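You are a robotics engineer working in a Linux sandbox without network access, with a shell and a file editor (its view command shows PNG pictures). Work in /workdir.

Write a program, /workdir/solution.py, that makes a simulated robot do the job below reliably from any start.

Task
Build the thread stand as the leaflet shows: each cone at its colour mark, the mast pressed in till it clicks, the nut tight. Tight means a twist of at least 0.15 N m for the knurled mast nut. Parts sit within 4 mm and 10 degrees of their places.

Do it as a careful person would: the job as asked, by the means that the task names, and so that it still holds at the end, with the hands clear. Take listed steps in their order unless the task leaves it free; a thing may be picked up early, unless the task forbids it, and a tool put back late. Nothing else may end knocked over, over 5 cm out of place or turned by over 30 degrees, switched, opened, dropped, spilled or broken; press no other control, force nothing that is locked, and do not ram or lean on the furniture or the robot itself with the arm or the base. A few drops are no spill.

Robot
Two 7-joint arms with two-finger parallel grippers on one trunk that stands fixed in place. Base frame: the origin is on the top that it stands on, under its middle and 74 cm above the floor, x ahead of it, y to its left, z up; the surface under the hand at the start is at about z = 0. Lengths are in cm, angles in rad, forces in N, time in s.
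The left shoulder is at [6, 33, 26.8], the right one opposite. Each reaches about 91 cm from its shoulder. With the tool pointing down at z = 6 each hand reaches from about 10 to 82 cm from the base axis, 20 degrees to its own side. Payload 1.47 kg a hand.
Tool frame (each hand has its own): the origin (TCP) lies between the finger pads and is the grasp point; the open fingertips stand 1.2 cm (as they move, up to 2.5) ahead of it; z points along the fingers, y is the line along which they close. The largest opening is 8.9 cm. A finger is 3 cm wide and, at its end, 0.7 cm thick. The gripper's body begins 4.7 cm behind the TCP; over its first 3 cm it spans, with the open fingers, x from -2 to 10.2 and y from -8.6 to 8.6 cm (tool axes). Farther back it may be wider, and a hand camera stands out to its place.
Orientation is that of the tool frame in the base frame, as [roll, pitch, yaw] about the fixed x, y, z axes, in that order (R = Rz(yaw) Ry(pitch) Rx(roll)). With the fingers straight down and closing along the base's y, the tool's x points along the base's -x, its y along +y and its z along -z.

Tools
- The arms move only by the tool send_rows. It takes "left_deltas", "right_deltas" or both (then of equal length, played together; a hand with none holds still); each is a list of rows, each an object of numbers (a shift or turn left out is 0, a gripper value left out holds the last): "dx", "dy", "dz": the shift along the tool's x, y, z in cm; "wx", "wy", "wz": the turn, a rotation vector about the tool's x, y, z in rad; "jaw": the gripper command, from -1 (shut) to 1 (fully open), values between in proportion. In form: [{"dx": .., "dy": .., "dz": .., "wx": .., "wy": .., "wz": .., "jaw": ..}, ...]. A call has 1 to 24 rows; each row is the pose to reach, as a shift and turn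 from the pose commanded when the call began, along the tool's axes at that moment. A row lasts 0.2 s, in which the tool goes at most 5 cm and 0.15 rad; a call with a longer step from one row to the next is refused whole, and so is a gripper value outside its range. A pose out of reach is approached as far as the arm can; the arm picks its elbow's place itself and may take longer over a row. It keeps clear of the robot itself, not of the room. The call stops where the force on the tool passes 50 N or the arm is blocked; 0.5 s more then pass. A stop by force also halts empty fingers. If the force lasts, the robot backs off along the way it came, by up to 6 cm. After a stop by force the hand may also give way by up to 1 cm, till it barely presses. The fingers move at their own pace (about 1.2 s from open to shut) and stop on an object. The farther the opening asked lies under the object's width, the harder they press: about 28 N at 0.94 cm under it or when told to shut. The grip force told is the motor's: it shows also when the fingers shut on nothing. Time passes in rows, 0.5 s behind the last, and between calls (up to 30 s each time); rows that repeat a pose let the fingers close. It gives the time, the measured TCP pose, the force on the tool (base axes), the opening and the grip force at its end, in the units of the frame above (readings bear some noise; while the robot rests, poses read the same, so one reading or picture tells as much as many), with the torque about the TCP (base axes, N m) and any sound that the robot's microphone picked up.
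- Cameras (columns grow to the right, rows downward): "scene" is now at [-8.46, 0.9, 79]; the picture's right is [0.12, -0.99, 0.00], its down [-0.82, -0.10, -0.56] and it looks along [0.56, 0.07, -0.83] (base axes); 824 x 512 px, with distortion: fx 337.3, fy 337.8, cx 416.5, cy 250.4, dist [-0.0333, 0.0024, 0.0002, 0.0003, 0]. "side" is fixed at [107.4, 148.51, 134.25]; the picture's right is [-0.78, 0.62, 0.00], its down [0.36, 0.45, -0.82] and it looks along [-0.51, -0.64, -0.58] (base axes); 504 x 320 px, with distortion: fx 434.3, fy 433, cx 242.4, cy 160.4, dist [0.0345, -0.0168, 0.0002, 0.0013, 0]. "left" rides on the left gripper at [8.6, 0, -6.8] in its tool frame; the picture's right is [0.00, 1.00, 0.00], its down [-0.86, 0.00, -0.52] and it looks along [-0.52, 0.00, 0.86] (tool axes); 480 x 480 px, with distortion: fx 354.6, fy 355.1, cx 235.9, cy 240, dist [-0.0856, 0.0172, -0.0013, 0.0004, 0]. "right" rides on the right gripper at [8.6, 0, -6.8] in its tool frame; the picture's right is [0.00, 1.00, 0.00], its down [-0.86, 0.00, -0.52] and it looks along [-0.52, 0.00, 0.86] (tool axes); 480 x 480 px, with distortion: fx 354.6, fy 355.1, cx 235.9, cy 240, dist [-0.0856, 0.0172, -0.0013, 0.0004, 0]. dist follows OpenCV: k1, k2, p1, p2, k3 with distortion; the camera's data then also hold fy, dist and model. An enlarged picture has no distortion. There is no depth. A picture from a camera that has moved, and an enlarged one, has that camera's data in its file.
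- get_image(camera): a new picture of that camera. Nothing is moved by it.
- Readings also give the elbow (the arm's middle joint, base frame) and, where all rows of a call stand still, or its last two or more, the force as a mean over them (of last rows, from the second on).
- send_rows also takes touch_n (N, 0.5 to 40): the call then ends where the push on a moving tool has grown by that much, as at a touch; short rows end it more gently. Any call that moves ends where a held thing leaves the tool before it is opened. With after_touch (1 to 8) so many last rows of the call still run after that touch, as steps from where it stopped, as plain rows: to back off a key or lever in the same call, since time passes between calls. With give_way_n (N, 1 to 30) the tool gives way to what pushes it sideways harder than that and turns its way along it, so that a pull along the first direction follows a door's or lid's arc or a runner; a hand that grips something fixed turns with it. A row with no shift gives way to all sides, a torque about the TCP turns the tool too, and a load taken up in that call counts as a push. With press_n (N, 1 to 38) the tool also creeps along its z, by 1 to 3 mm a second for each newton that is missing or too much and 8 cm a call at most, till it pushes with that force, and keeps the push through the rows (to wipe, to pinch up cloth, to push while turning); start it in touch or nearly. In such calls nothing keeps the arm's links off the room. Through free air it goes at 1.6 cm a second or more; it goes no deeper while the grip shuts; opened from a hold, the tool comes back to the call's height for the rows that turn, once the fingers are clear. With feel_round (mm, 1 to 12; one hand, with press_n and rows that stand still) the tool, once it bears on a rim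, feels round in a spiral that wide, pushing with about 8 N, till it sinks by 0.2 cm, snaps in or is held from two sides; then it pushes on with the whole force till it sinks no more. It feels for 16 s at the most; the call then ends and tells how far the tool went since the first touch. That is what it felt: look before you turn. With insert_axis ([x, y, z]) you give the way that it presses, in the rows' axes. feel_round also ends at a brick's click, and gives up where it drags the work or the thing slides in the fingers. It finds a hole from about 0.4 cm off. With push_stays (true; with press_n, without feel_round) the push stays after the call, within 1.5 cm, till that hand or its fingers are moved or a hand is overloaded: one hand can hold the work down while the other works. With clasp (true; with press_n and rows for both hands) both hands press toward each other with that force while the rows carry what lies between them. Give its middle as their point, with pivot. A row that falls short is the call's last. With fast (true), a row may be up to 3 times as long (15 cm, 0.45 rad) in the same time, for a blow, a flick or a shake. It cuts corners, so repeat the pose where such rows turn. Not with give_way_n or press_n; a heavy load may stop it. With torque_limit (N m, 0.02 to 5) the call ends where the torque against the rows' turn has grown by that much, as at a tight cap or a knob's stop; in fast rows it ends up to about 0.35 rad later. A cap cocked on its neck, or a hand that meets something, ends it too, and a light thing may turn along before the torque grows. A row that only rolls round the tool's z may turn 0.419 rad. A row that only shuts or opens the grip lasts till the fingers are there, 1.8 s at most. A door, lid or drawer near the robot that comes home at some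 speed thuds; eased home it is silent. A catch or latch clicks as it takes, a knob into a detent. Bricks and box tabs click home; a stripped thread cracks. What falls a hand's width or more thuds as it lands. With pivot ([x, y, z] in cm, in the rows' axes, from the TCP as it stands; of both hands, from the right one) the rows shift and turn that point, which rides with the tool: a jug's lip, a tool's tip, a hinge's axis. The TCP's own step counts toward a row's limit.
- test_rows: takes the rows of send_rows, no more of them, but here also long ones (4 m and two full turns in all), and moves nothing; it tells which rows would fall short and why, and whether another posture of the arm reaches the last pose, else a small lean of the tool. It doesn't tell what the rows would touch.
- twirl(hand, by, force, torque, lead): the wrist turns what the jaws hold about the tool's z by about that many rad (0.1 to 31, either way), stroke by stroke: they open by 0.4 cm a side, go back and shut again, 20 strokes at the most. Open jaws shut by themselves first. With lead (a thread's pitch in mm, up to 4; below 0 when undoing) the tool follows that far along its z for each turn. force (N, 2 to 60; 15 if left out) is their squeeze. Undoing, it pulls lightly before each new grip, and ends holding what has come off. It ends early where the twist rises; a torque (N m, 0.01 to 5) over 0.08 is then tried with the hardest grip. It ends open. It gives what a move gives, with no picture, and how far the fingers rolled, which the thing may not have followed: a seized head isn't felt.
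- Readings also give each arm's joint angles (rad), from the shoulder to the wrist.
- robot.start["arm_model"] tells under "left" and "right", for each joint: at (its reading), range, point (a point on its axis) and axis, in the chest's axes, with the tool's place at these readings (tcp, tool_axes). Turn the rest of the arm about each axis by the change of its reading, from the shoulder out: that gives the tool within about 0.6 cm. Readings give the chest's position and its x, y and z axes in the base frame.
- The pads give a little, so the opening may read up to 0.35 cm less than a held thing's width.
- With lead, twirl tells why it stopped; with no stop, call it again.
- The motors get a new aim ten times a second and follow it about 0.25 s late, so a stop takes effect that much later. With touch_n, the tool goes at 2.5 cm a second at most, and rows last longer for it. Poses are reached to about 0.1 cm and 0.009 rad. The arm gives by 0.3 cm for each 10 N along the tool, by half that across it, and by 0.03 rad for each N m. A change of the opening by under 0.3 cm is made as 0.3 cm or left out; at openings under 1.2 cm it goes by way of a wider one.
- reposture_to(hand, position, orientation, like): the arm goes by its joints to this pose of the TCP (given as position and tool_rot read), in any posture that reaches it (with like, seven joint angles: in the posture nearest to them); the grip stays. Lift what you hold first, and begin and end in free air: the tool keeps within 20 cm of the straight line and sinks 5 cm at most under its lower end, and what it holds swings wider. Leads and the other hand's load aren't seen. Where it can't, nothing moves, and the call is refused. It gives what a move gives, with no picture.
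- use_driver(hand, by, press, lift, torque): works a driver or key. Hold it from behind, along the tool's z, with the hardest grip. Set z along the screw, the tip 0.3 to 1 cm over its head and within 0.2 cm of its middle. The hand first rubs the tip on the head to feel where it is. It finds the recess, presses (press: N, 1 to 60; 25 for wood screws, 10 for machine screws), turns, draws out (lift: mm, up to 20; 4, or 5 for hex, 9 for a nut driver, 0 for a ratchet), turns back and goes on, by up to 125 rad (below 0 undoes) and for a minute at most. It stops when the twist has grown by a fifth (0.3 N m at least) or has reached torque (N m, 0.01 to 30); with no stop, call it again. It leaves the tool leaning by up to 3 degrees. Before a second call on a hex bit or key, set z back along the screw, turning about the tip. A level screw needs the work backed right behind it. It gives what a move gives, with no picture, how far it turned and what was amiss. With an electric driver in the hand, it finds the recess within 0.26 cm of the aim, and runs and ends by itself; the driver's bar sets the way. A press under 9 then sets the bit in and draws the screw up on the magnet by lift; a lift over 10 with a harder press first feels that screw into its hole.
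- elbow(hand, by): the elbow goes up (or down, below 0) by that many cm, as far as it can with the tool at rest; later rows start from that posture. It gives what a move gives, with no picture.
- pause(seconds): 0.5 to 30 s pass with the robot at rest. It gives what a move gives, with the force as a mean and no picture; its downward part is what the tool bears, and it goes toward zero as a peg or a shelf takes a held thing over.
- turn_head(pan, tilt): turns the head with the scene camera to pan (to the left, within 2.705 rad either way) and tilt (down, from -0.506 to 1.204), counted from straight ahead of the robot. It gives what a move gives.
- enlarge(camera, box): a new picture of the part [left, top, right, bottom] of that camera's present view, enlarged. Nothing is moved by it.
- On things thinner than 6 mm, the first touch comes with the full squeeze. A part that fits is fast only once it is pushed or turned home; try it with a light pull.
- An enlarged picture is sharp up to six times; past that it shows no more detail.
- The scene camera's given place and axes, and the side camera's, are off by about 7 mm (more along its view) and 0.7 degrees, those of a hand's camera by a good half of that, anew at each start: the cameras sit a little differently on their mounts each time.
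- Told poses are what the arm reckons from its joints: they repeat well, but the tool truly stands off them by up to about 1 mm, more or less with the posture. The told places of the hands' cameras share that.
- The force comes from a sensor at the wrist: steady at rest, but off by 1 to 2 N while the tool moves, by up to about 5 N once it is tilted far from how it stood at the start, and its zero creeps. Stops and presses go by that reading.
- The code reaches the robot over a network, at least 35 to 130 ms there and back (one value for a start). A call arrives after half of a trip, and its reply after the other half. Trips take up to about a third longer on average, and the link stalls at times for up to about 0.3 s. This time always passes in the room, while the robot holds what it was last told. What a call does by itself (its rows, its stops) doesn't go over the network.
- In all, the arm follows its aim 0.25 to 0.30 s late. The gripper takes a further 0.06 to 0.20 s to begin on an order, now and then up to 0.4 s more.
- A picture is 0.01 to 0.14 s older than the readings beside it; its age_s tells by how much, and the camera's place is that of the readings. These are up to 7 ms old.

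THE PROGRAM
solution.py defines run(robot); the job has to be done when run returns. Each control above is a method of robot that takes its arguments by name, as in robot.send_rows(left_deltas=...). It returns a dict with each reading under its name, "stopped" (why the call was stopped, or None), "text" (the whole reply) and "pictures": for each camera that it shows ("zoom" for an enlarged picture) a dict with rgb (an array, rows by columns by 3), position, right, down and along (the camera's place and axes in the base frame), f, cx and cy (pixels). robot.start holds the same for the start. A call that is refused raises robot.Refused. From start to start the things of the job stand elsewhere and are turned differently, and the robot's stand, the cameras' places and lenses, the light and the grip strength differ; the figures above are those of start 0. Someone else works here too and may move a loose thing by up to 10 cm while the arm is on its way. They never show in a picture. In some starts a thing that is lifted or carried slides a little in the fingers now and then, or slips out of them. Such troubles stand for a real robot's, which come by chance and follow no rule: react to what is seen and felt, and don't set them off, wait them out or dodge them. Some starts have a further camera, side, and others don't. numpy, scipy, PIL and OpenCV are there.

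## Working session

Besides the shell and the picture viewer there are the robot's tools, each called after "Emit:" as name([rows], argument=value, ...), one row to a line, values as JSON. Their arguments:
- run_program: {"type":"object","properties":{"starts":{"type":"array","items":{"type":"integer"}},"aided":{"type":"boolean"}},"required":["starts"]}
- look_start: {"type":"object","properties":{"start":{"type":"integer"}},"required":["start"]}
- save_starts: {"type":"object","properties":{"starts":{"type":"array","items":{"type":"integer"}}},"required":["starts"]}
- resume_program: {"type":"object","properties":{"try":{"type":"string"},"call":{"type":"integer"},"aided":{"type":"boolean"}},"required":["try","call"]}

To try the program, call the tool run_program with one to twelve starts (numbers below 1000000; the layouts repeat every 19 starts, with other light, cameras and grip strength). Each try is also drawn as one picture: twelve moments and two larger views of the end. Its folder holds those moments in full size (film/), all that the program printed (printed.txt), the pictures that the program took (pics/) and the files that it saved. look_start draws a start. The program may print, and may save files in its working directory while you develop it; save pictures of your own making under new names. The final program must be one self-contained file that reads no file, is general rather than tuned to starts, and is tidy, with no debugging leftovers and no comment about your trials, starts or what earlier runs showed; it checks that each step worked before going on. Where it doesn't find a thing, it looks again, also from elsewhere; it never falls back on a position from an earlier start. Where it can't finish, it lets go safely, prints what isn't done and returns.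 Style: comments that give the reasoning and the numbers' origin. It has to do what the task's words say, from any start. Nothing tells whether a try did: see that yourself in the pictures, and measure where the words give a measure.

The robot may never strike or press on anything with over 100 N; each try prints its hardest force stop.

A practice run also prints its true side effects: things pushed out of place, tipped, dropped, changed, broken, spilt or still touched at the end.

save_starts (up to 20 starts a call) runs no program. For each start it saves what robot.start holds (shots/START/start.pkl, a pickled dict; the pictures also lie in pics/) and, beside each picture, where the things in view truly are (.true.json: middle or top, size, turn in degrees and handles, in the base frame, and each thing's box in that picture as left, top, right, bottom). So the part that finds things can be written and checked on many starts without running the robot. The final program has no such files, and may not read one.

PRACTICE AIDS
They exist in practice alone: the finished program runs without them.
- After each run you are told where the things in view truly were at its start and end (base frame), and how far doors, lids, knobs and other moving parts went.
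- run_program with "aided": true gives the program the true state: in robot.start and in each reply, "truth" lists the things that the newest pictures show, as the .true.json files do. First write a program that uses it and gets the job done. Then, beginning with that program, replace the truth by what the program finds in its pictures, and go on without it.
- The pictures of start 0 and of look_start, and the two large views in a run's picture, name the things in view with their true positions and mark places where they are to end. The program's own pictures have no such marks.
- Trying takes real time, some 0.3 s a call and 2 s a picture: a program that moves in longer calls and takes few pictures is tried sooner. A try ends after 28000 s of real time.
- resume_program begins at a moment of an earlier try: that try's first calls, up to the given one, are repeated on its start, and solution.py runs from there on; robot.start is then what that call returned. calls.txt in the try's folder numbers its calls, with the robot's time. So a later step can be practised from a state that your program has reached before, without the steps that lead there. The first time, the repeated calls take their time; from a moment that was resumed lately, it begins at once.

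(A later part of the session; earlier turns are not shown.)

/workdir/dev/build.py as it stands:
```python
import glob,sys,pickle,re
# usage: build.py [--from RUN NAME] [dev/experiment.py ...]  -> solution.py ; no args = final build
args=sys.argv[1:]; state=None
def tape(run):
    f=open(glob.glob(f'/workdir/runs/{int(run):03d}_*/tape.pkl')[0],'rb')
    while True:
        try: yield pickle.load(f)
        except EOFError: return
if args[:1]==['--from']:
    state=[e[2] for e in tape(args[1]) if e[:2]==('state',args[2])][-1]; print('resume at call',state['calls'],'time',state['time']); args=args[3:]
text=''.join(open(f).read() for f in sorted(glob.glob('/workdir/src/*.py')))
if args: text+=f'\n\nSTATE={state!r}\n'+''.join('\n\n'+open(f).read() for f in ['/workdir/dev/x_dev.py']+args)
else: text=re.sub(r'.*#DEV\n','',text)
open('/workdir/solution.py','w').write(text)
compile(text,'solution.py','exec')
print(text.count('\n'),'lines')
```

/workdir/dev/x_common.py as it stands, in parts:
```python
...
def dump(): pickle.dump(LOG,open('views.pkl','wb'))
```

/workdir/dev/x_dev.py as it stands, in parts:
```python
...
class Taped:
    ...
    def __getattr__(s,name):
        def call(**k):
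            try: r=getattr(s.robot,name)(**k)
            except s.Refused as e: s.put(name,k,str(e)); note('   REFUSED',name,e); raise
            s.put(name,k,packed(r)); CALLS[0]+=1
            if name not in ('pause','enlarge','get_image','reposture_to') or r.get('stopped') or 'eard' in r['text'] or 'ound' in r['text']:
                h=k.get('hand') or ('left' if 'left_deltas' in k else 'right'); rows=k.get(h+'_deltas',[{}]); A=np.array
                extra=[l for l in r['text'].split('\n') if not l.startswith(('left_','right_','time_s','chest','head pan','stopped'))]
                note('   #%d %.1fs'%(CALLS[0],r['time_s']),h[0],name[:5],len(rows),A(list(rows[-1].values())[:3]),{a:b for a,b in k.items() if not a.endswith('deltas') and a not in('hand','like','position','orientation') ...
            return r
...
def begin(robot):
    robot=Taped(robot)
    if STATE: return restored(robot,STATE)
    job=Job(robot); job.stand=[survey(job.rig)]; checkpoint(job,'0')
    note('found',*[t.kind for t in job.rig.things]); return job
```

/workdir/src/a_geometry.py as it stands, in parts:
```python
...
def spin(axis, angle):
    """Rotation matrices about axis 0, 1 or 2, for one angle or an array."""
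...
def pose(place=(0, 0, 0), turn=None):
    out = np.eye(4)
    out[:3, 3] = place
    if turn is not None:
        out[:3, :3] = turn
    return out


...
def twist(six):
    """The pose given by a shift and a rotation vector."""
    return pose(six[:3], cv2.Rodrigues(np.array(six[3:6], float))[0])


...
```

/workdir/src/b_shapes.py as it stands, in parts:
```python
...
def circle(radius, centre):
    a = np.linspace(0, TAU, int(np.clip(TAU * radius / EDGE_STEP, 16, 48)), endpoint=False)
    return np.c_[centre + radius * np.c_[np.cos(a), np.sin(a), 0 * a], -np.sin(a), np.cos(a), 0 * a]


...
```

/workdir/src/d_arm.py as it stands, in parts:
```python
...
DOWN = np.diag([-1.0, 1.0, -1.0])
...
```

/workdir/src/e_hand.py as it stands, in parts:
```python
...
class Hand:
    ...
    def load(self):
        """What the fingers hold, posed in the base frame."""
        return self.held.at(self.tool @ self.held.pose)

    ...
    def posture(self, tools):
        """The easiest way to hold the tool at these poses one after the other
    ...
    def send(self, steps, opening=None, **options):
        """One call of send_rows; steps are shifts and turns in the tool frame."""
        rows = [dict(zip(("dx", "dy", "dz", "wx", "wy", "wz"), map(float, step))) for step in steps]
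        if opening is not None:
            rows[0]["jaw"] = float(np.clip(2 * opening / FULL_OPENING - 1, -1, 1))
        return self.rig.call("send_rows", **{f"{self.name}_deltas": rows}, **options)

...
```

```bash
cd /workdir; cat runs/010_start0/log.txt; cat runs/010_start0/printed.txt | head; cat > dev/n.py <<'E'
import sys,glob,cv2,numpy as np
# usage: n.py run cols size n1 n2.. -> montage of note pictures
d=glob.glob(f'/workdir/runs/{int(sys.argv[1]):03d}_*')[0] if sys.argv[1].isdigit() else sys.argv[1]; cols=int(sys.argv[2]); size=int(sys.argv[3])
ims=[cv2.resize(cv2.imread(f),(size,size),interpolation=cv2.INTER_AREA) for n in sys.argv[4:] for f in sorted(glob.glob(f'{d}/n{int(n):03d}_*.jpg'))]
while len(ims)%cols: ims.append(np.zeros_like(ims[0]))
cv2.imwrite('/workdir/tmp/m.jpg',np.vstack([np.hstack(ims[i:i+cols]) for i in range(0,len(ims),cols)]),[1,92])
E
python3 dev/n.py 10 3 480 1 2 3 6
```

```text
== checkpoint 0 call 57 t 95.0 cpu 58
found leaflet base board board rest rest cup cup cup cup pin pin pin pin red yellow teal pink saucer saucer saucer saucer holder holder holder holder guide mast nut
plan pin right cost 0.5 direct [0.   0.   8.39 0.   3.14 0.  ]
   #58 126.9s r send_ 1 [0. 0. 0.]  p [37.72  6.16 17.89] F [0.1 0.4 0.2] w 1.8 0.0  right joints allow a turn about the tool's z of: [5.585, -0.349]
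spot pin [ 38.65 -28.09   5.7 ] [-0.19  0.33  0.  ] sup 0.70 col 0.07 [n1]
   #62 133.9s r send_ 1 [-0.32 -0.12 -0.04]  p [ 38.64 -28.04  20.96] F [ 0.4 -0.1 -0.2] w 1.8 0.0  right joints allow a turn about the tool's z of: [3.316, -4.887]
   #63 139.1s r send_ 23 [ 0.08  0.02 11.37] {'touch_n': 6} p [ 38.71 -28.16   9.56] F [ 0.3  0.  -0.2] w 1.8 0.0  right joints allow a turn about the tool's z of: [2.967, -4.014]
   #64 140.3s r send_ 1 [0. 0. 0.]  p [ 38.7  -28.18   9.54] F [ 0.1 -0.1  0. ] w 0.99 18.7  right joints allow a turn about the tool's z of: [2.967, -4.014]
grip 0.99 for 1.0 off [ 0.55 -0.89 -0.46]
   #65 142.2s r send_ 6 [ 0. -0. -2.]  p [ 38.67 -28.19  11.54] F [ 0.3  0.1 -0.6] w 0.99 18.3  right joints allow a turn about the tool's z of: [2.967, -4.712]
   #66 144.2s r send_ 7 [ 0.02 -0.01 -9.35]  p [ 38.6  -28.19  20.95] F [ 0.3  0.  -0.4] w 0.99 18.2  right joints allow a turn about the tool's z of: [3.316, -4.887]
gauge load [ 0.39 -0.73 -0.33] [-0.21 -0.32  0.01] base [-1.08  1.66 -0.43] -0.09 lean [0. 0.] scene [ 0.21 -2.11  1.79] sup [0.74 0.68 0.97 0.27 0.58 0.69 0.96 0.85] [n2]
   #71 150.0s r send_ 7 [0.03 0.05 9.44]  p [36.63 14.94 11.37] F [ 0.  -0.1 -0.2] w 0.99 18.6  right joints allow a turn about the tool's z of: [2.967, -4.189]
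   err mm [-0.5  -0.53 -0.3 ] mrad [ 1.75 -4.14  0.05]
   #72 150.8s r send_ 1 [-0.05 -0.05 -0.03]  p [36.58 15.   11.41] F [ 0.2  0.4 -0.5] w 0.99 17.5  right joints allow a turn about the tool's z of: [2.967, -4.189]
   err mm [-0.26  0.21  0.1 ] mrad [-2.24  3.84 -2.02]
   #73 151.7s r send_ 1 [-0.03  0.02  0.01]  p [36.53 15.   11.38] F [ 0.1  0.  -0.5] w 0.99 18.0  right joints allow a turn about the tool's z of: [2.967, -4.189]
   err mm [ 0.21  0.39 -0.2 ] mrad [-0.25  5.84 -2.03]
   #74 152.5s r send_ 1 [ 0.02  0.04 -0.02]  p [36.59 14.88 11.49] F [ 0.6  0.  -0.5] w 0.99 17.9  right joints allow a turn about the tool's z of: [2.967, -4.189]
gauge load [ 0.42 -0.24 -0.22] [ 0.09 -0.12  0.  ] base [-0.05  0.12  0.24] 0.07 lean [0. 0.] scene [-0.02 -2.07  1.8 ] sup [0.83 0.68 0.94 0.22 0.56 0.68 0.95 0.51] [n3]
   #78 155.4s r send_ 2 [-0.05 -0.07  0.79]  p [36.48 14.99 10.65] F [ 0.2 -0.2 -0.3] w 0.99 18.1  right joints allow a turn about the tool's z of: [2.967, -4.189]
   err mm [ 0.19  0.47 -0.41] mrad [ 0.11 -1.05  0.01]
   #79 156.2s r send_ 1 [ 0.02  0.05 -0.04]  p [36.61 14.88 10.65] F [ 0.4  0.  -0.3] w 0.99 18.3  right joints allow a turn about the tool's z of: [2.967, -4.189]
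   err mm [-0.62 -1.02 -0.41] mrad [ 0.13 -1.06 -1.99]
   #80 157.1s r send_ 1 [-0.06 -0.1  -0.04]  p [36.46 15.01 10.76] F [ 0.4 -0.1 -0.2] w 0.99 18.1  right joints allow a turn about the tool's z of: [2.967, -4.189]
   err mm [0.29 0.74 0.69] mrad [ 0.05 -2.    7.01]
   #81 157.9s r send_ 1 [0.03 0.07 0.07]  p [36.46 15.   10.63] F [ 0.2 -0.3 -0.4] w 0.99 18.7  right joints allow a turn about the tool's z of: [2.967, -4.189]
gauge load [ 0.66 -0.08 -0.66] [ 0.01 -0.25  0.  ] base [-0.16 -0.1  -0.22] -0.03 lean [0. 0.] scene [ 0.29 -2.15  1.9 ] sup [0.83 0.67 0.94 0.2  0.6  0.67 0.95 0.49] [n4]
   #85 164.1s r send_ 24 [-0.06  0.07  2.34] {'touch_n': 3} p [36.47 14.93  9.12] F [ 0.3 -0.1  0.4] w 0.99 17.7 stopped in row 19 (right hand): the force on the tool changed by as much as was asked; the commanded pose now lies on the row's line, as far along as the tool got right joints allow a turn about the tool's z of: [2.967, -4.189]
foot [-10.99   0.5    0.91] [0.4 0.  0.1]
   #87 167.5s r send_ 8 [0. 0. 0.] {'press_n': 6} p [36.55 15.02  9.12] F [-0.8 -1.8  6.1] w 0.99 18.1  right joints allow a turn about the tool's z of: [2.967, -4.189]
foot [-10.91   0.61   0.91] [-0.8 -1.8  6.1]
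   #88 169.7s r send_ 8 [0. 0. 0.] {'press_n': 12} p [36.6  15.07  9.12] F [-1.6 -3.5 12.1] w 0.99 18.8  right joints allow a turn about the tool's z of: [2.967, -4.189]
foot [-10.86   0.68   0.91] [-1.6 -3.5 12.1]
   #89 171.9s r send_ 8 [0. 0. 0.] {'press_n': 20} p [36.88 15.16  8.29] F [ 0.8 -3.4 15.3] w 0.99 17.5  right joints allow a turn about the tool's z of: [2.967, -4.189]
foot [-10.53   0.89   0.08] [ 0.8 -3.4 15.3]
   #90 173.2s r send_ 3 [ 0.01 -0.   -0.4 ]  p [36.86 15.14  8.24] F [ 2.6 -1.   8.9] w 0.99 16.8  right joints allow a turn about the tool's z of: [2.967, -4.189]
gauge load [-1.37 -0.15  0.69] [-0.6  -1.63 -0.01] base [0.22 0.4  0.27] 0.03 lean [0. 0.] scene [-0.24 -2.36  1.97] sup [0.45 0.44 0.95 0.13 0.37 0.45 0.95 0.43] [n5]
   #94 176.5s r send_ 1 [0. 0. 0.]  p [36.85 15.12  8.25] F [0.3 0.1 0.3] w 2.01 0.0  right joints allow a turn about the tool's z of: [2.967, -4.189]
   #95 177.9s r send_ 4 [ 0.05 -0.02 -2.  ]  p [36.48 14.96  9.57] F [ 0.3 -0.1 -0.2] w 2.01 0.1  right joints allow a turn about the tool's z of: [2.967, -4.189]
   #96 180.2s r send_ 8 [  0.14  -0.06 -11.27]  p [36.52 14.94 20.93] F [0.3 0.2 0. ] w 2.01 0.0  right joints allow a turn about the tool's z of: [2.443, -3.84]
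after [-10.79   0.6   -0.05] [0.01 0.01 1.  ] [([36.4, 14.9, 5.3], 0, [0.8, 9.8]), ([37.8, -21.9, 5.7], 0, [1.2, 10.2]), ([37.2, -15.5, 5.7], 0, [1.2, 10.2]), ([36.5, -9.1, 5.7], 0, [1.2, 10.2])] [n6]
== checkpoint 1 call 99 t 181.4 cpu 61
plan pin right cost 0.4 direct [0.   0.   8.39 0.   3.14 0.  ]
   #100 183.3s r send_ 1 [0. 0. 0.]  p [36.53 14.96 20.87] F [ 0.3  0.  -0.1] w 1.68 0.0  right joints allow a turn about the tool's z of: [2.443, -3.84]
spot pin [ 37.97 -21.65   5.7 ] [-0.11  0.32  0.  ] sup 0.75 col 0.04 [n7]
   #104 187.6s r send_ 1 [-0.23 -0.2  -0.01]  p [ 37.95 -21.65  20.86] F [0.6 0.  0.1] w 1.68 0.0  right joints allow a turn about the tool's z of: [3.316, -4.712]
   #105 192.9s r send_ 23 [ 0.02 -0.05 11.27] {'touch_n': 6} p [ 37.96 -21.7    9.62] F [0.5 0.2 0.2] w 1.68 0.1  right joints allow a turn about the tool's z of: [2.443, -4.538]
   #106 194.2s r send_ 1 [0. 0. 0.]  p [ 37.94 -21.71   9.61] F [-0.2 -2.3 -0.1] w 0.99 19.7  right joints allow a turn about the tool's z of: [2.443, -4.538]
grip 0.99 for 1.0 off [-0.29 -0.59  0.24]
   #107 195.8s r send_ 5 [-0.  0. -2.]  p [ 38.02 -21.68  11.66] F [ 0.3 -0.1 -0.5] w 0.99 19.5  right joints allow a turn about the tool's z of: [2.443, -4.538]
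   #108 197.9s r send_ 7 [ 0.   -0.01 -9.23]  p [ 37.95 -21.67  20.87] F [ 0.2  0.  -0.4] w 0.99 18.9  right joints allow a turn about the tool's z of: [3.316, -4.712]
gauge load [ 0.2  -1.51 -0.17] [-0.3  -0.3   0.01] base [-0.07 -0.89 -0.75] -0.10 lean [0. 0.] scene [ 1.07 -1.47  1.2 ] sup [0.74 0.69 0.92 0.38 0.55 0.69 0.96 0.82] [n8]
   #113 203.8s r send_ 7 [-0.02  0.27  9.45]  p [42.72 13.85 11.45] F [ 0.1 -0.3  0. ] w 0.99 19.3  right joints allow a turn about the tool's z of: [2.967, -4.014]
   err mm [ 0.28 -0.84 -0.21] mrad [ 1.02  5.62 -0.03]
   #114 204.7s r send_ 1 [ 0.03 -0.08 -0.02]  p [42.69 13.96 11.47] F [ 0.2 -0.3 -0.3] w 0.99 19.1  right joints allow a turn about the tool's z of: [2.967, -4.189]
   err mm [ 0.17  0.29 -0.02] mrad [-5.99 -4.37  1.04]
   #115 205.5s r send_ 1 [ 0.02  0.03 -0.  ]  p [42.69 13.96 11.45] F [ 0.3  0.  -0.3] w 0.99 19.0  right joints allow a turn about the tool's z of: [2.967, -4.014]
   err mm [ 0.17  0.29 -0.21] mrad [ 3.01 -3.38  1.02]
   #116 206.4s r send_ 1 [ 0.02  0.03 -0.02]  p [42.74 13.99 11.47] F [ 0.2  0.  -0.3] w 0.99 19.5  right joints allow a turn about the tool's z of: [2.967, -4.014]
gauge load [ 0.38 -0.16 -0.49] [-0.23 -0.07  0.  ] base [-0.44  0.19  0.06] 0.06 lean [0. 0.] scene [ 0.83 -1.71  2.01] sup [0.82 0.68 0.92 0.33 0.68 0.66 0.94 0.76] [n9]
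   #120 209.2s r send_ 2 [-0.11  0.03  0.74]  p [42.65 13.83 10.8 ] F [ 0.4 -0.2 -0.3] w 0.99 19.1  right joints allow a turn about the tool's z of: [2.967, -4.189]
   err mm [ 0.23 -0.72  0.73] mrad [-1.96 -3.25  0.02]
   #121 210.0s r send_ 1 [ 0.02 -0.07  0.07]  p [42.62 13.94 10.68] F [ 0.4 -0.4 -0.2] w 0.99 19.4  right joints allow a turn about the tool's z of: [2.967, -4.189]
   err mm [ 0.12  0.4  -0.48] mrad [-1.96 -3.25  0.02]
   #122 210.9s r send_ 1 [ 0.01  0.04 -0.05]  p [42.65 13.95 10.71] F [ 0.3 -0.1 -0.3] w 0.99 19.1  right joints allow a turn about the tool's z of: [2.967, -4.189]
   err mm [-0.2   0.39 -0.18] mrad [ 5.04  6.74 -1.07]
   #123 211.7s r send_ 1 [-0.02  0.04 -0.02]  p [42.65 13.81 10.67] F [ 0.3 -0.1 -0.2] w 0.99 18.8  right joints allow a turn about the tool's z of: [2.967, -4.189]
gauge load [ 0.05 -0.03 -0.26] [0.05 0.17 0.  ] base [-0.02 -0.05 -0.2 ] 0.00 lean [0. 0.] scene [ 0.77 -1.68  2.28] sup [0.82 0.67 0.94 0.31 0.75 0.66 0.94 0.74] [n10]
   #127 218.1s r send_ 24 [-0.01 -0.04  2.39] {'touch_n': 3} p [42.69 13.91  9.18] F [ 0.4 -0.3  0.7] w 0.99 18.9 stopped in row 19 (right hand): the force on the tool changed by as much as was asked; the commanded pose now lies on the row's line, as far along as the tool got right joints allow a turn about the tool's z of: [2.967, -4.189]
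foot [-4.69  0.52  0.88] [ 0.2 -0.4  0.3]
   #129 221.5s r send_ 8 [0. 0. 0.] {'press_n': 6} p [42.76 13.97  9.22] F [-0.6 -2.4  6.2] w 0.99 19.4  right joints allow a turn about the tool's z of: [2.967, -4.189]
foot [-4.62  0.59  0.92] [-0.6 -2.4  6.2]
   #130 223.7s r send_ 8 [0. 0. 0.] {'press_n': 12} p [42.87 14.01  9.2 ] F [-1.5 -3.1 11.7] w 0.99 18.9  right joints allow a turn about the tool's z of: [2.967, -4.189]
foot [-4.48  0.67  0.9 ] [-1.5 -3.1 11.7]
   #131 226.0s r send_ 8 [0. 0. 0.] {'press_n': 20} p [43.09 14.13  8.48] F [ 0.  -4.3 15.2] w 0.99 17.0  right joints allow a turn about the tool's z of: [2.967, -4.189]
foot [-4.24  0.85  0.18] [ 0.  -4.3 15.2]
   #132 227.2s r send_ 3 [ 0.01 -0.01 -0.4 ]  p [43.1  14.11  8.46] F [ 2.1 -1.6  9.6] w 0.99 16.3  right joints allow a turn about the tool's z of: [2.967, -4.189]
gauge load [-0.83  0.13  0.17] [-0.33 -2.21 -0.01] base [0.17 0.25 0.19] -0.01 lean [0. 0.] scene [ 0.59 -1.89  2.1 ] sup [0.51 0.45 0.93 0.26 0.54 0.45 0.95 0.68] [n11]
   #136 230.7s r send_ 1 [0. 0. 0.]  p [43.08 14.09  8.45] F [ 0.4 -0.2  0. ] w 2.01 0.1  right joints allow a turn about the tool's z of: [2.967, -4.014]
   #137 232.3s r send_ 5 [ 0.03 -0.03 -2.  ]  p [42.7  13.99  9.75] F [ 0.1 -0.1 -0.2] w 2.01 0.0  right joints allow a turn about the tool's z of: [2.967, -4.189]
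   #138 234.5s r send_ 8 [  0.06  -0.11 -11.16]  p [42.68 13.95 20.95] F [ 0.1 -0.1 -0.2] w 2.01 0.0  right joints allow a turn about the tool's z of: [2.618, -3.84]
after [-4.52  0.55  0.02] [0.03 0.01 1.  ] [([36.4, 14.9, 5.3], 0, [0.8, 9.8]), ([42.6, 13.9, 5.3], 0, [0.8, 9.8]), ([37.2, -15.4, 5.7], 0, [1.2, 10.2]), ([36.5, -9.1, 5.7], 0, [1.2, 10.2])] [n12]
== checkpoint 2 call 141 t 235.7 cpu 63
```

View /workdir/tmp/m.jpg

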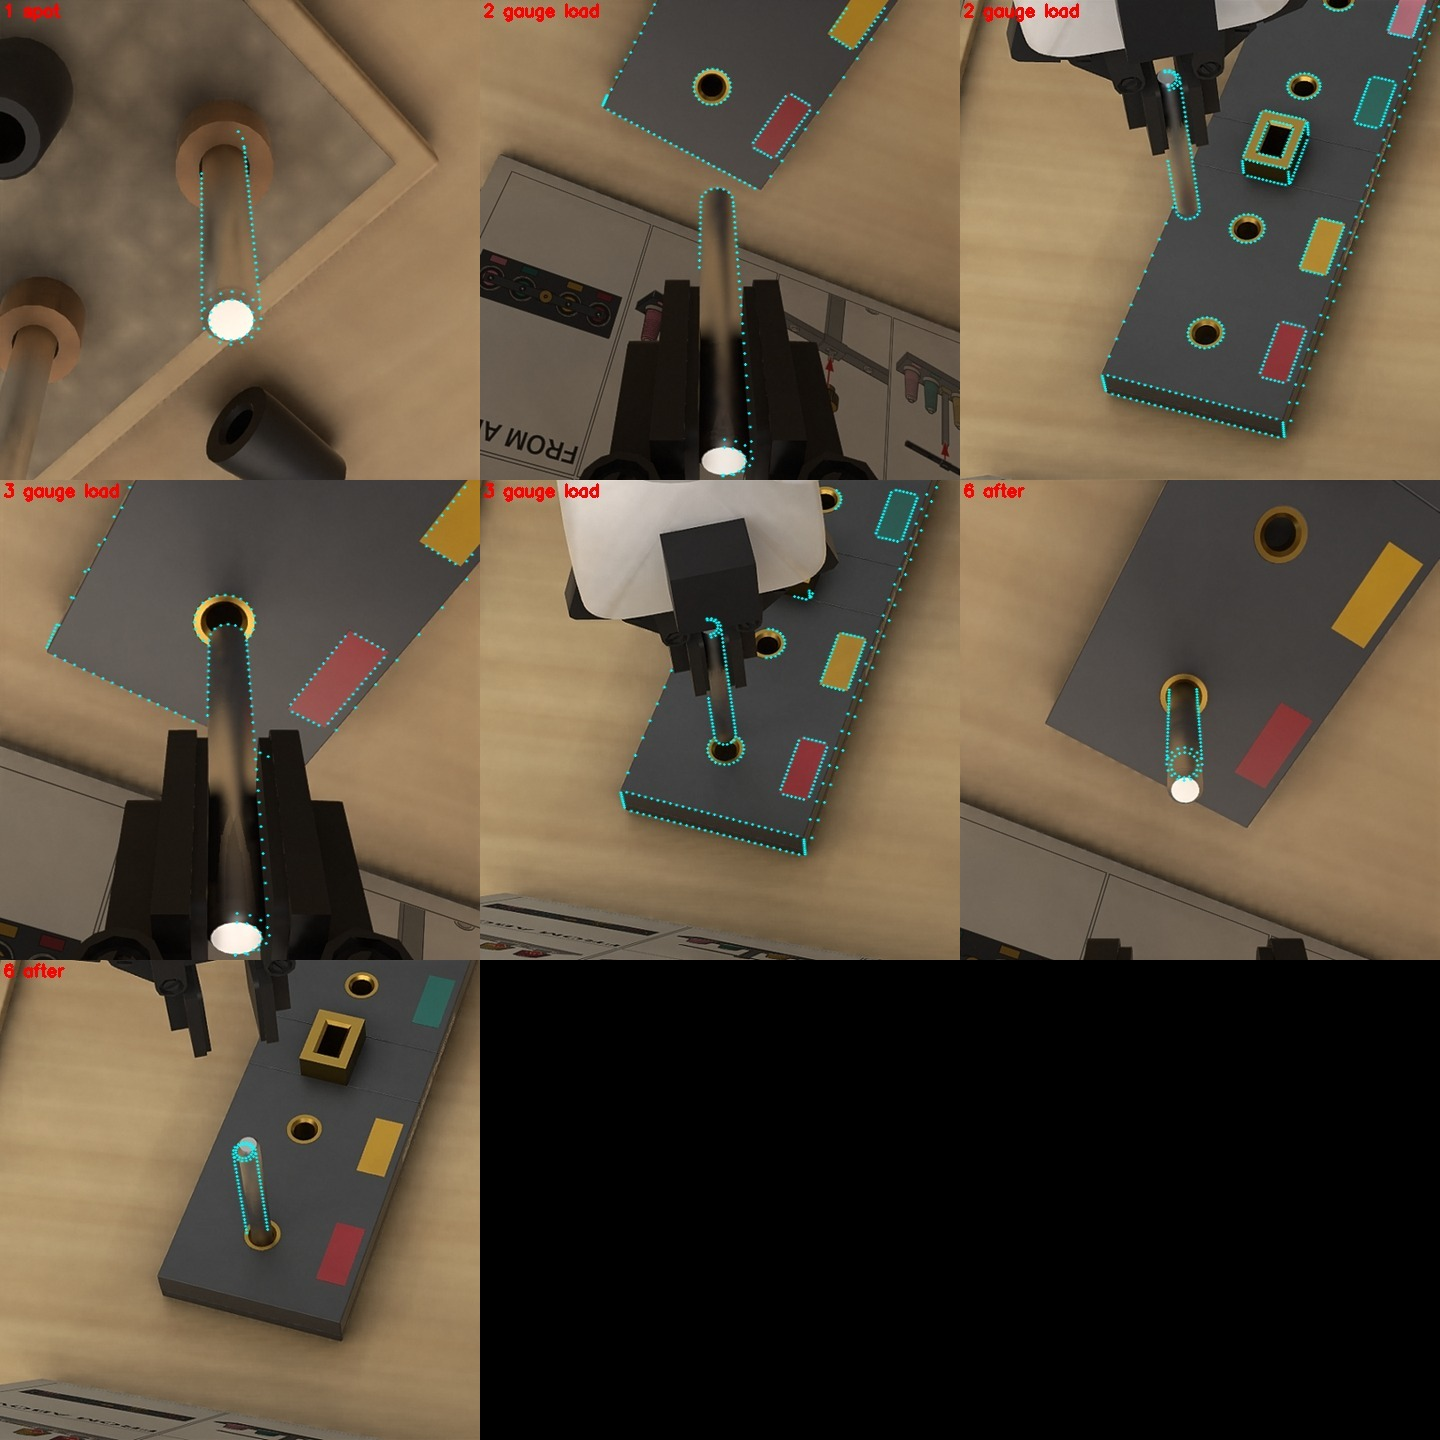

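```bash
cd /workdir
cat >> dev/core.py <<'E'
def tape(run):
    f=open(glob.glob(f'/workdir/runs/{int(run):03d}_*/tape.pkl')[0] if not isinstance(run,str) else run,'rb')
    while True:
        try: yield pickle.load(f)
        except EOFError: return
def note(*a,draw=None): pass
E
python3 - <<'E'
exec(open('/workdir/dev/core.py').read())
np.set_printoptions(precision=3)
n=0;q0=None
for name,k,r in tape(10):
    if name in('start','state'): continue
    n+=1
    if 69<=n<=93 or 113<=n<=123:
        q=np.array(r['right_joint angles'])
        print(n,name[:5],np.array(r['right_position']),np.array(r['right_tool_rot']),(1000*(q-q0)).round().astype(int) if q0 is not None else q, r['right_torque']); q0=q
    if n==85: print(r['text'])
E
```

```text
Traceback (most recent call last):
  File "<stdin>", line 8, in <module>
KeyError: 'right_joint angles'
```

```bash
cd /workdir; python3 - <<'E'
exec(open('/workdir/dev/core.py').read())
np.set_printoptions(precision=3)
n=0;q0=None
for name,k,r in tape(10):
    if name in('start','state'): continue
    n+=1
    if 'right_joint angles' not in r: 
        if n==69: print(r.keys(), r['text'])
        continue
    if 67<=n<=93 or 113<=n<=123:
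        q=np.array(r['right_joint angles'])
        print(n,name[:5],np.array(r['right_position']),np.array(r['right_tool_rot']),(1000*(q-q0)).round().astype(int) if q0 is not None else q, r['right_torque']); q0=q
    if n==85: print(r['text'])
E
```

```text
67 repos [36.42 15.09 20.8 ] [ 3.14  -0.002  0.37 ] [ 0.918  0.349  0.106  1.649 -0.044  1.145  0.665] [0.08, 0.04, 0.0]
68 pause [36.51 14.99 20.84] [-3.14  -0.001  0.37 ] [-5 -3  0  6  4 -4 -5] [0.01, 0.04, 0.0]
dict_keys(['stopped', 'text', '1.59 times; it has an f, cx and cy of its own', 'truth', 'pictures']) 1.59 times; it has an f, cx and cy of its own
71 send_ [36.63 14.94 11.37] [-3.135 -0.011  0.372] [  -4   97   -1  143  -19 -249   10] [0.02, -0.01, 0.01]
72 send_ [36.58 15.   11.41] [-3.131 -0.003  0.37 ] [ -3   4   3 -11   7   9  -3] [-0.06, 0.01, 0.0]
73 send_ [36.53 15.   11.38] [-3.133 -0.001  0.37 ] [2 0 0 2 0 0 0] [0.0, 0.01, 0.0]
74 send_ [36.59 14.88 11.49] [-3.135 -0.01   0.37 ] [ 1 -7 -2  9 -7 -7  5] [0.01, 0.08, 0.0]
75 pause [36.58 14.9  11.48] [-3.135 -0.01   0.37 ] [0 0 0 0 0 0 0] [-0.01, 0.07, 0.0]
78 send_ [36.48 14.99 10.65] [-3.135 -0.01   0.372] [  4  14   0   7  -2 -20   3] [0.04, 0.02, 0.0]
79 send_ [36.61 14.88 10.65] [-3.135 -0.01   0.37 ] [-4 -2 -1  0  0  0 -3] [0.01, 0.05, 0.01]
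80 send_ [36.46 15.01 10.76] [-3.135 -0.011  0.379] [ 2  0  3 -2 -2  2 -4] [0.02, 0.05, 0.0]
81 send_ [36.46 15.   10.63] [-3.135 -0.01   0.37 ] [ 2  2 -2  2  2 -2  9] [0.05, 0.04, 0.01]
82 pause [36.46 15.   10.64] [-3.135 -0.01   0.37 ] [-2  0  0  0  0  0  0] [0.04, 0.04, 0.01]
85 send_ [36.47 14.93  9.12] [-3.135 -0.01   0.37 ] [  0  22  -1  12  -5 -34   2] [-0.01, 0.06, 0.0]
time_s: 164.1
left_position: [26.01, 60.02, 35.97]
left_tool_rot: [3.138, 0.0, 0.0]
left_wrist_force: [-0.1, 0.3, 0.0]
left_torque: [-0.06, -0.02, 0.0]
left_gripper_width: 8.88
left_grip_force: 0.1
left_joint angles: [0.178, -0.735, -0.724, 2.082, -0.459, 1.646, -0.442]
left_elbow: [-9.79, 39.41, 51.22]
right_position: [36.47, 14.93, 9.12]
right_tool_rot: [-3.135, -0.01, 0.37]
right_wrist_force: [0.3, -0.1, 0.4]
right_torque: [-0.01, 0.06, 0.0]
right_gripper_width: 0.99
right_grip_force: 17.7
right_joint angles: [0.911, 0.476, 0.105, 1.817, -0.066, 0.84, 0.679]
right_elbow: [16.59, -18.39, 50.51]
right joints allow a turn about the tool's z of: [2.967, -4.189]
chest position: [-0.02, 0.01, 26.81]
chest axes: [[1.0, 0.0, 0.0], [0.0, 1.0, 0.0], [0.0, 0.0, 1.0]]
head pan, tilt: [0.119, 0.972]
stopped in row 19 (right hand): the force on the tool changed by as much as was asked; the commanded pose now lies on the row's line, as far along as the tool got
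86 pause [36.47 14.93  9.12] [-3.135 -0.01   0.37 ] [0 0 0 0 0 0 0] [-0.03, 0.07, 0.0]
87 send_ [36.55 15.02  9.12] [-3.135 -0.012  0.37 ] [ 2  2  0 -4  0  0  0] [-0.14, 0.11, 0.0]
88 send_ [36.6  15.07  9.12] [-3.135 -0.014  0.37 ] [ 0  2  0 -1 -2 -2  2] [-0.22, 0.11, 0.01]
89 send_ [36.88 15.16  8.29] [-3.131 -0.025  0.365] [  0  14  -4   7  -5 -32   5] [-0.28, -0.04, 0.03]
90 send_ [36.86 15.14  8.24] [-3.131 -0.026  0.365] [ 0  0 -2  3  0 -3  0] [-0.13, -0.11, 0.02]
91 pause [36.86 15.14  8.24] [-3.131 -0.026  0.365] [ 0 -2  0  0  0  0  0] [-0.1, -0.12, 0.02]
113 send_ [42.72 13.85 11.45] [-3.136  0.     0.366] [-114   42   27 -171    0  155 -101] [0.05, 0.0, 0.0]
114 send_ [42.69 13.96 11.47] [-3.129 -0.01   0.367] [  2  -7   1  14   0 -19   1] [0.05, 0.02, 0.01]
115 send_ [42.69 13.96 11.45] [-3.138 -0.009  0.367] [  4   5  -3 -10  -6  12   6] [0.0, 0.04, 0.0]
116 send_ [42.74 13.99 11.47] [-3.136  0.     0.367] [-4  6  2 -9  6  9 -7] [0.01, 0.02, 0.0]
117 pause [42.74 13.97 11.47] [-3.136  0.     0.367] [0 0 0 0 0 0 0] [0.01, 0.03, 0.0]
120 send_ [42.65 13.83 10.8 ] [-3.129 -0.01   0.367] [ -2  -6   0  31  -2 -38   1] [0.04, 0.05, 0.0]
121 send_ [42.62 13.94 10.68] [-3.129 -0.01   0.367] [ 2  4  0 -1  0 -2  2] [0.07, 0.05, 0.0]
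122 send_ [42.65 13.95 10.71] [-3.136  0.     0.366] [  0   9   0 -20   0  21  -2] [0.02, 0.02, -0.01]
123 send_ [42.65 13.81 10.67] [-3.129 -0.011  0.366] [ -2 -11   0  23   0 -23  -1] [0.02, 0.03, 0.01]
```

```bash
cd /workdir; sed -i "s/'chest','head pan','stopped'))\]/'chest','head pan','stopped','right joints allow','left joints allow'))]/; s/r.get('stopped') or '',\*extra/(r.get('stopped') or '').replace('the force on the tool changed by as much as was asked; the commanded pose now lies on the row\\\\'s line, as far along as the tool got','TOUCH'),*extra/" dev/x_dev.py; grep -n "TOUCH" dev/x_dev.py | cut -c1-100; cat > dev/x_e2.py <<'E'
def run(robot):
    job=begin(robot); rig=job.rig; hand=rig.hands[1]
    T=pose((45,0,22),spin(2,0.6)@DOWN@spin(2,np.pi)); c,ch=hand.posture([T]); q=ch[0]
    rig.call('reposture_to',hand='right',position=T[:3,3].tolist(),like=q.tolist(),orientation=Rotation.from_matrix(T[:3,:3]).as_euler('xyz').tolist())
    out=[(T,hand.tool,hand.joints)]
    for axis in range(6):
        for sign,n in ((1,14),(-1,8)):
            for i in range(n):
                d=np.zeros(6); d[axis]=sign*(0.03 if axis<3 else 0.002)
                if axis<3: d[:3]=d[:3]@T[:3,:3]
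                else: d[3:]=d[3:]@T[:3,:3]
                hand.send([d,d]); T=T@twist(d); out.append((T,hand.tool,hand.joints))
    pickle.dump(out,open('sweep.pkl','wb'))
E
python3 dev/build.py --from 10 2 dev/x_e2.py
```

```text
31:                note('   #%d %.1fs'%(CALLS[0],r['time_s']),h[0],name[:5],len(rows),A(list(rows[-1
resume at call 141 time 235.7
1667 lines
```

Emit:
resume_program(try="010_start0", call=141, aided=true)

```text
start 0: the program ran to its end; ended at 374 s after 133 calls; force stops 0; side effects: none; picture: runs/011_start0/film.png
truly, at the start (base frame, cm): thread stand base middle [47.2, 12.7, 1.8], turned -9.0 degrees; spool pin middle [38.5, -28.2, 5.7], turned 96.0 degrees; white cone saucer middle [62.5, -27.7, 1.8], turned 79.0 degrees; black cone holder middle [43.5, -14.5, 2.9], turned 65.0 degrees; red thread cone middle [35.7, 46.9, 5.3], turned 92.0 degrees; spool pin middle [37.8, -21.9, 5.7], turned 96.0 degrees; white cone saucer middle [58.5, -7.8, 1.8], turned 28.0 degrees; black cone holder middle [41.5, -35.0, 1.1], turned -178.0 degrees; yellow thread cone middle [36.1, 37.9, 5.3], turned 153.0 degrees; spool pin middle [37.2, -15.5, 5.7], turned 96.0 degrees; white cone saucer middle [51.4, -22.1, 1.8], turned 84.0 degrees; black cone holder middle [42.4, -25.4, 2.9], turned 68.0 degrees; teal thread cone middle [38.7, 53.4, 5.3], turned -105.0 degrees; spool pin middle [36.5, -9.1, 5.7], turned 96.0 degrees; white cone saucer middle [59.2, -18.4, 1.8], turned 33.0 degrees; black cone holder middle [30.5, -24.0, 1.1], turned -57.0 degrees
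truly, at the end (base frame, cm): thread stand base middle [47.2, 12.7, 1.8], turned -9.0 degrees; spool pin middle [36.4, 14.9, 5.3], turned 155.0 degrees; white cone saucer middle [62.5, -27.7, 1.8], turned 79.0 degrees; black cone holder middle [43.5, -14.4, 2.9], turned 65.0 degrees; red thread cone middle [35.7, 46.9, 5.3], turned 92.0 degrees; spool pin middle [42.6, 13.9, 5.3], turned 141.0 degrees; white cone saucer middle [58.5, -7.8, 1.8], turned 28.0 degrees; black cone holder middle [41.5, -35.0, 1.1], turned -178.0 degrees; yellow thread cone middle [36.1, 37.9, 5.3], turned 153.0 degrees; spool pin middle [37.2, -15.4, 5.7], turned 96.0 degrees; white cone saucer middle [51.4, -22.1, 1.8], turned 84.0 degrees; black cone holder middle [42.4, -25.4, 2.9], turned 68.0 degrees; teal thread cone middle [38.7, 53.4, 5.3], turned -105.0 degrees; spool pin middle [36.5, -9.1, 5.7], turned 96.0 degrees; white cone saucer middle [59.2, -18.4, 1.8], turned 33.0 degrees; black cone holder middle [30.5, -24.0, 1.1], turned -57.0 degrees
```

```bash
cd /workdir; python3 - <<'E'
exec(open('/workdir/dev/core.py').read())
o=pickle.load(open('runs/011_start0/sweep.pkl','rb'))
T0=o[0][0]; f=lambda T:np.r_[(T[:3,3]-T0[:3,3])*10,1000*Rotation.from_matrix(T[:3,:3]@T0[:3,:3].T).as_rotvec()]
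C=np.array([f(a) for a,b,q in o]); M=np.array([f(b) for a,b,q in o])
im=np.full((6*170,1400,3),255,np.uint8)
for a in range(6):
    s=25 if a<3 else 4
    for D,col in ((C,(200,0,0)),(M,(0,0,255))):
        pts=np.c_[20+10*np.arange(len(D)),a*170+140-s*D[:,a]].astype(int); cv2.polylines(im,[pts],False,col,1,cv2.LINE_AA)
        for p in pts: cv2.circle(im,tuple(p),2,col,-1)
    cv2.putText(im,'x y z wx wy wz'.split()[a],(5,a*170+30),0,.7,(0,0,0),2)
cv2.imwrite('tmp/m.jpg',im)
for i in list(range(0,23))+list(range(67,89)): print(C[i].round(1),M[i].round(1))
E
```

```text
[0. 0. 0. 0. 0. 0.] [-0.3 -0.5  0.2  5.2 -1.3  0. ]
[0.3 0.  0.  0.  0.  0. ] [-0.2  0.   0.1  5.2 -1.3  0. ]
[0.6 0.  0.  0.  0.  0. ] [ 0.9  0.2 -0.3  5.2 -1.3  0. ]
[0.9 0.  0.  0.  0.  0. ] [ 0.8  0.2 -0.2  5.2 -1.3  0. ]
[1.2 0.  0.  0.  0.  0. ] [ 0.8  0.2 -0.3  5.2 -1.3  0. ]
[1.5 0.  0.  0.  0.  0. ] [ 0.8  0.2 -0.3  5.2 -1.3  0. ]
[1.8 0.  0.  0.  0.  0. ] [ 2.  -0.6  0.   5.2 -1.3  0. ]
[2.1 0.  0.  0.  0.  0. ] [ 1.9 -0.6  0.   5.2 -1.3  0. ]
[2.4 0.  0.  0.  0.  0. ] [ 1.9 -0.6  0.   5.2 -1.3  0. ]
[2.7 0.  0.  0.  0.  0. ] [ 2.8 -0.6 -0.3  5.2 -1.3  0. ]
[3. 0. 0. 0. 0. 0.] [ 2.7 -0.5 -0.2  5.2 -1.3  0. ]
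[3.3 0.  0.  0.  0.  0. ] [ 2.7 -0.5 -0.2  5.2 -1.3  0. ]
[3.6 0.  0.  0.  0.  0. ] [ 2.7 -0.5 -0.2  5.2 -1.3  0. ]
[3.9 0.  0.  0.  0.  0. ] [ 3.8 -0.4 -0.2  5.2 -1.3  0. ]
[4.2 0.  0.  0.  0.  0. ] [ 3.7 -0.3 -0.1  5.2 -1.3  0. ]
[3.9 0.  0.  0.  0.  0. ] [ 3.7 -0.3 -0.1  5.2 -1.3  0. ]
[3.6 0.  0.  0.  0.  0. ] [ 3.7 -0.3 -0.1  5.2 -1.3  0. ]
[3.3 0.  0.  0.  0.  0. ] [ 2.7 -0.6 -0.2  5.2 -1.3  0. ]
[3. 0. 0. 0. 0. 0.] [ 2.8 -0.6 -0.3  5.2 -1.3  0. ]
[2.7 0.  0.  0.  0.  0. ] [ 2.8 -0.6 -0.3  5.2 -1.3  0. ]
[2.4 0.  0.  0.  0.  0. ] [ 2.8 -0.6 -0.3  5.2 -1.3  0. ]
[2.1 0.  0.  0.  0.  0. ] [ 1.7 -0.7 -0.2  5.2 -1.3  0. ]
[1.8 0.  0.  0.  0.  0. ] [ 1.8 -0.7 -0.2  5.2 -1.3  0. ]
[1.8 1.8 1.8 2.  0.  0. ] [ 2.3  1.6  2.3  5.2 -1.3  0. ]
[1.8 1.8 1.8 4.  0.  0. ] [ 2.3  1.6  2.2  5.2 -1.3  0. ]
[ 1.8  1.8  1.8  6.  -0.   0. ] [ 2.3  1.6  2.2  5.2 -1.3  0. ]
[1.8 1.8 1.8 8.  0.  0. ] [ 2.3  1.6  2.2  5.2 -1.3  0. ]
[ 1.8  1.8  1.8 10.  -0.   0. ] [ 2.3  1.6  2.2  5.2 -1.3  0. ]
[ 1.8  1.8  1.8 12.   0.   0. ] [ 2.3  1.5  2.3 12.7  0.2  0. ]
[ 1.8  1.8  1.8 14.  -0.   0. ] [ 2.3  1.5  2.2 12.7  0.2  0. ]
[ 1.8  1.8  1.8 16.  -0.   0. ] [ 2.3  1.5  2.2 12.7  0.2  0. ]
[ 1.8  1.8  1.8 18.  -0.   0. ] [ 2.3  1.5  2.2 12.7  0.2  0. ]
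[ 1.8  1.8  1.8 20.   0.   0. ] [ 2.4  1.4  2.3 21.   2.2  0.1]
[ 1.8  1.8  1.8 22.  -0.   0. ] [ 2.3  1.4  2.2 20.7  0.9  0.1]
[ 1.8  1.8  1.8 24.  -0.   0. ] [ 2.3  1.4  2.2 20.7  0.9  0.1]
[ 1.8  1.8  1.8 26.   0.   0. ] [ 2.3  1.4  2.2 20.7  0.9  0.1]
[ 1.8  1.8  1.8 28.  -0.   0. ] [ 2.3  1.4  2.2 20.7  0.9  0.1]
[ 1.8  1.8  1.8 26.  -0.   0. ] [ 2.3  1.4  2.2 20.7  0.9  0.1]
[ 1.8  1.8  1.8 24.  -0.   0. ] [ 2.3  1.4  2.2 20.7  0.9  0.1]
[ 1.8  1.8  1.8 22.  -0.   0. ] [ 2.3  1.4  2.2 20.7  0.9  0.1]
[ 1.8  1.8  1.8 20.  -0.   0. ] [ 2.3  1.4  2.2 20.7  0.9  0.1]
[ 1.8  1.8  1.8 18.  -0.   0. ] [ 2.3  1.4  2.2 22.4  2.   0.1]
[ 1.8  1.8  1.8 16.  -0.   0. ] [ 2.1  1.6  2.  12.7  0.2  1. ]
[ 1.8  1.8  1.8 14.  -0.   0. ] [ 2.1  1.5  2.1 12.7  0.2  1. ]
[ 1.8  1.8  1.8 12.  -0.   0. ] [ 2.1  1.5  2.  12.7  0.2  1. ]
```

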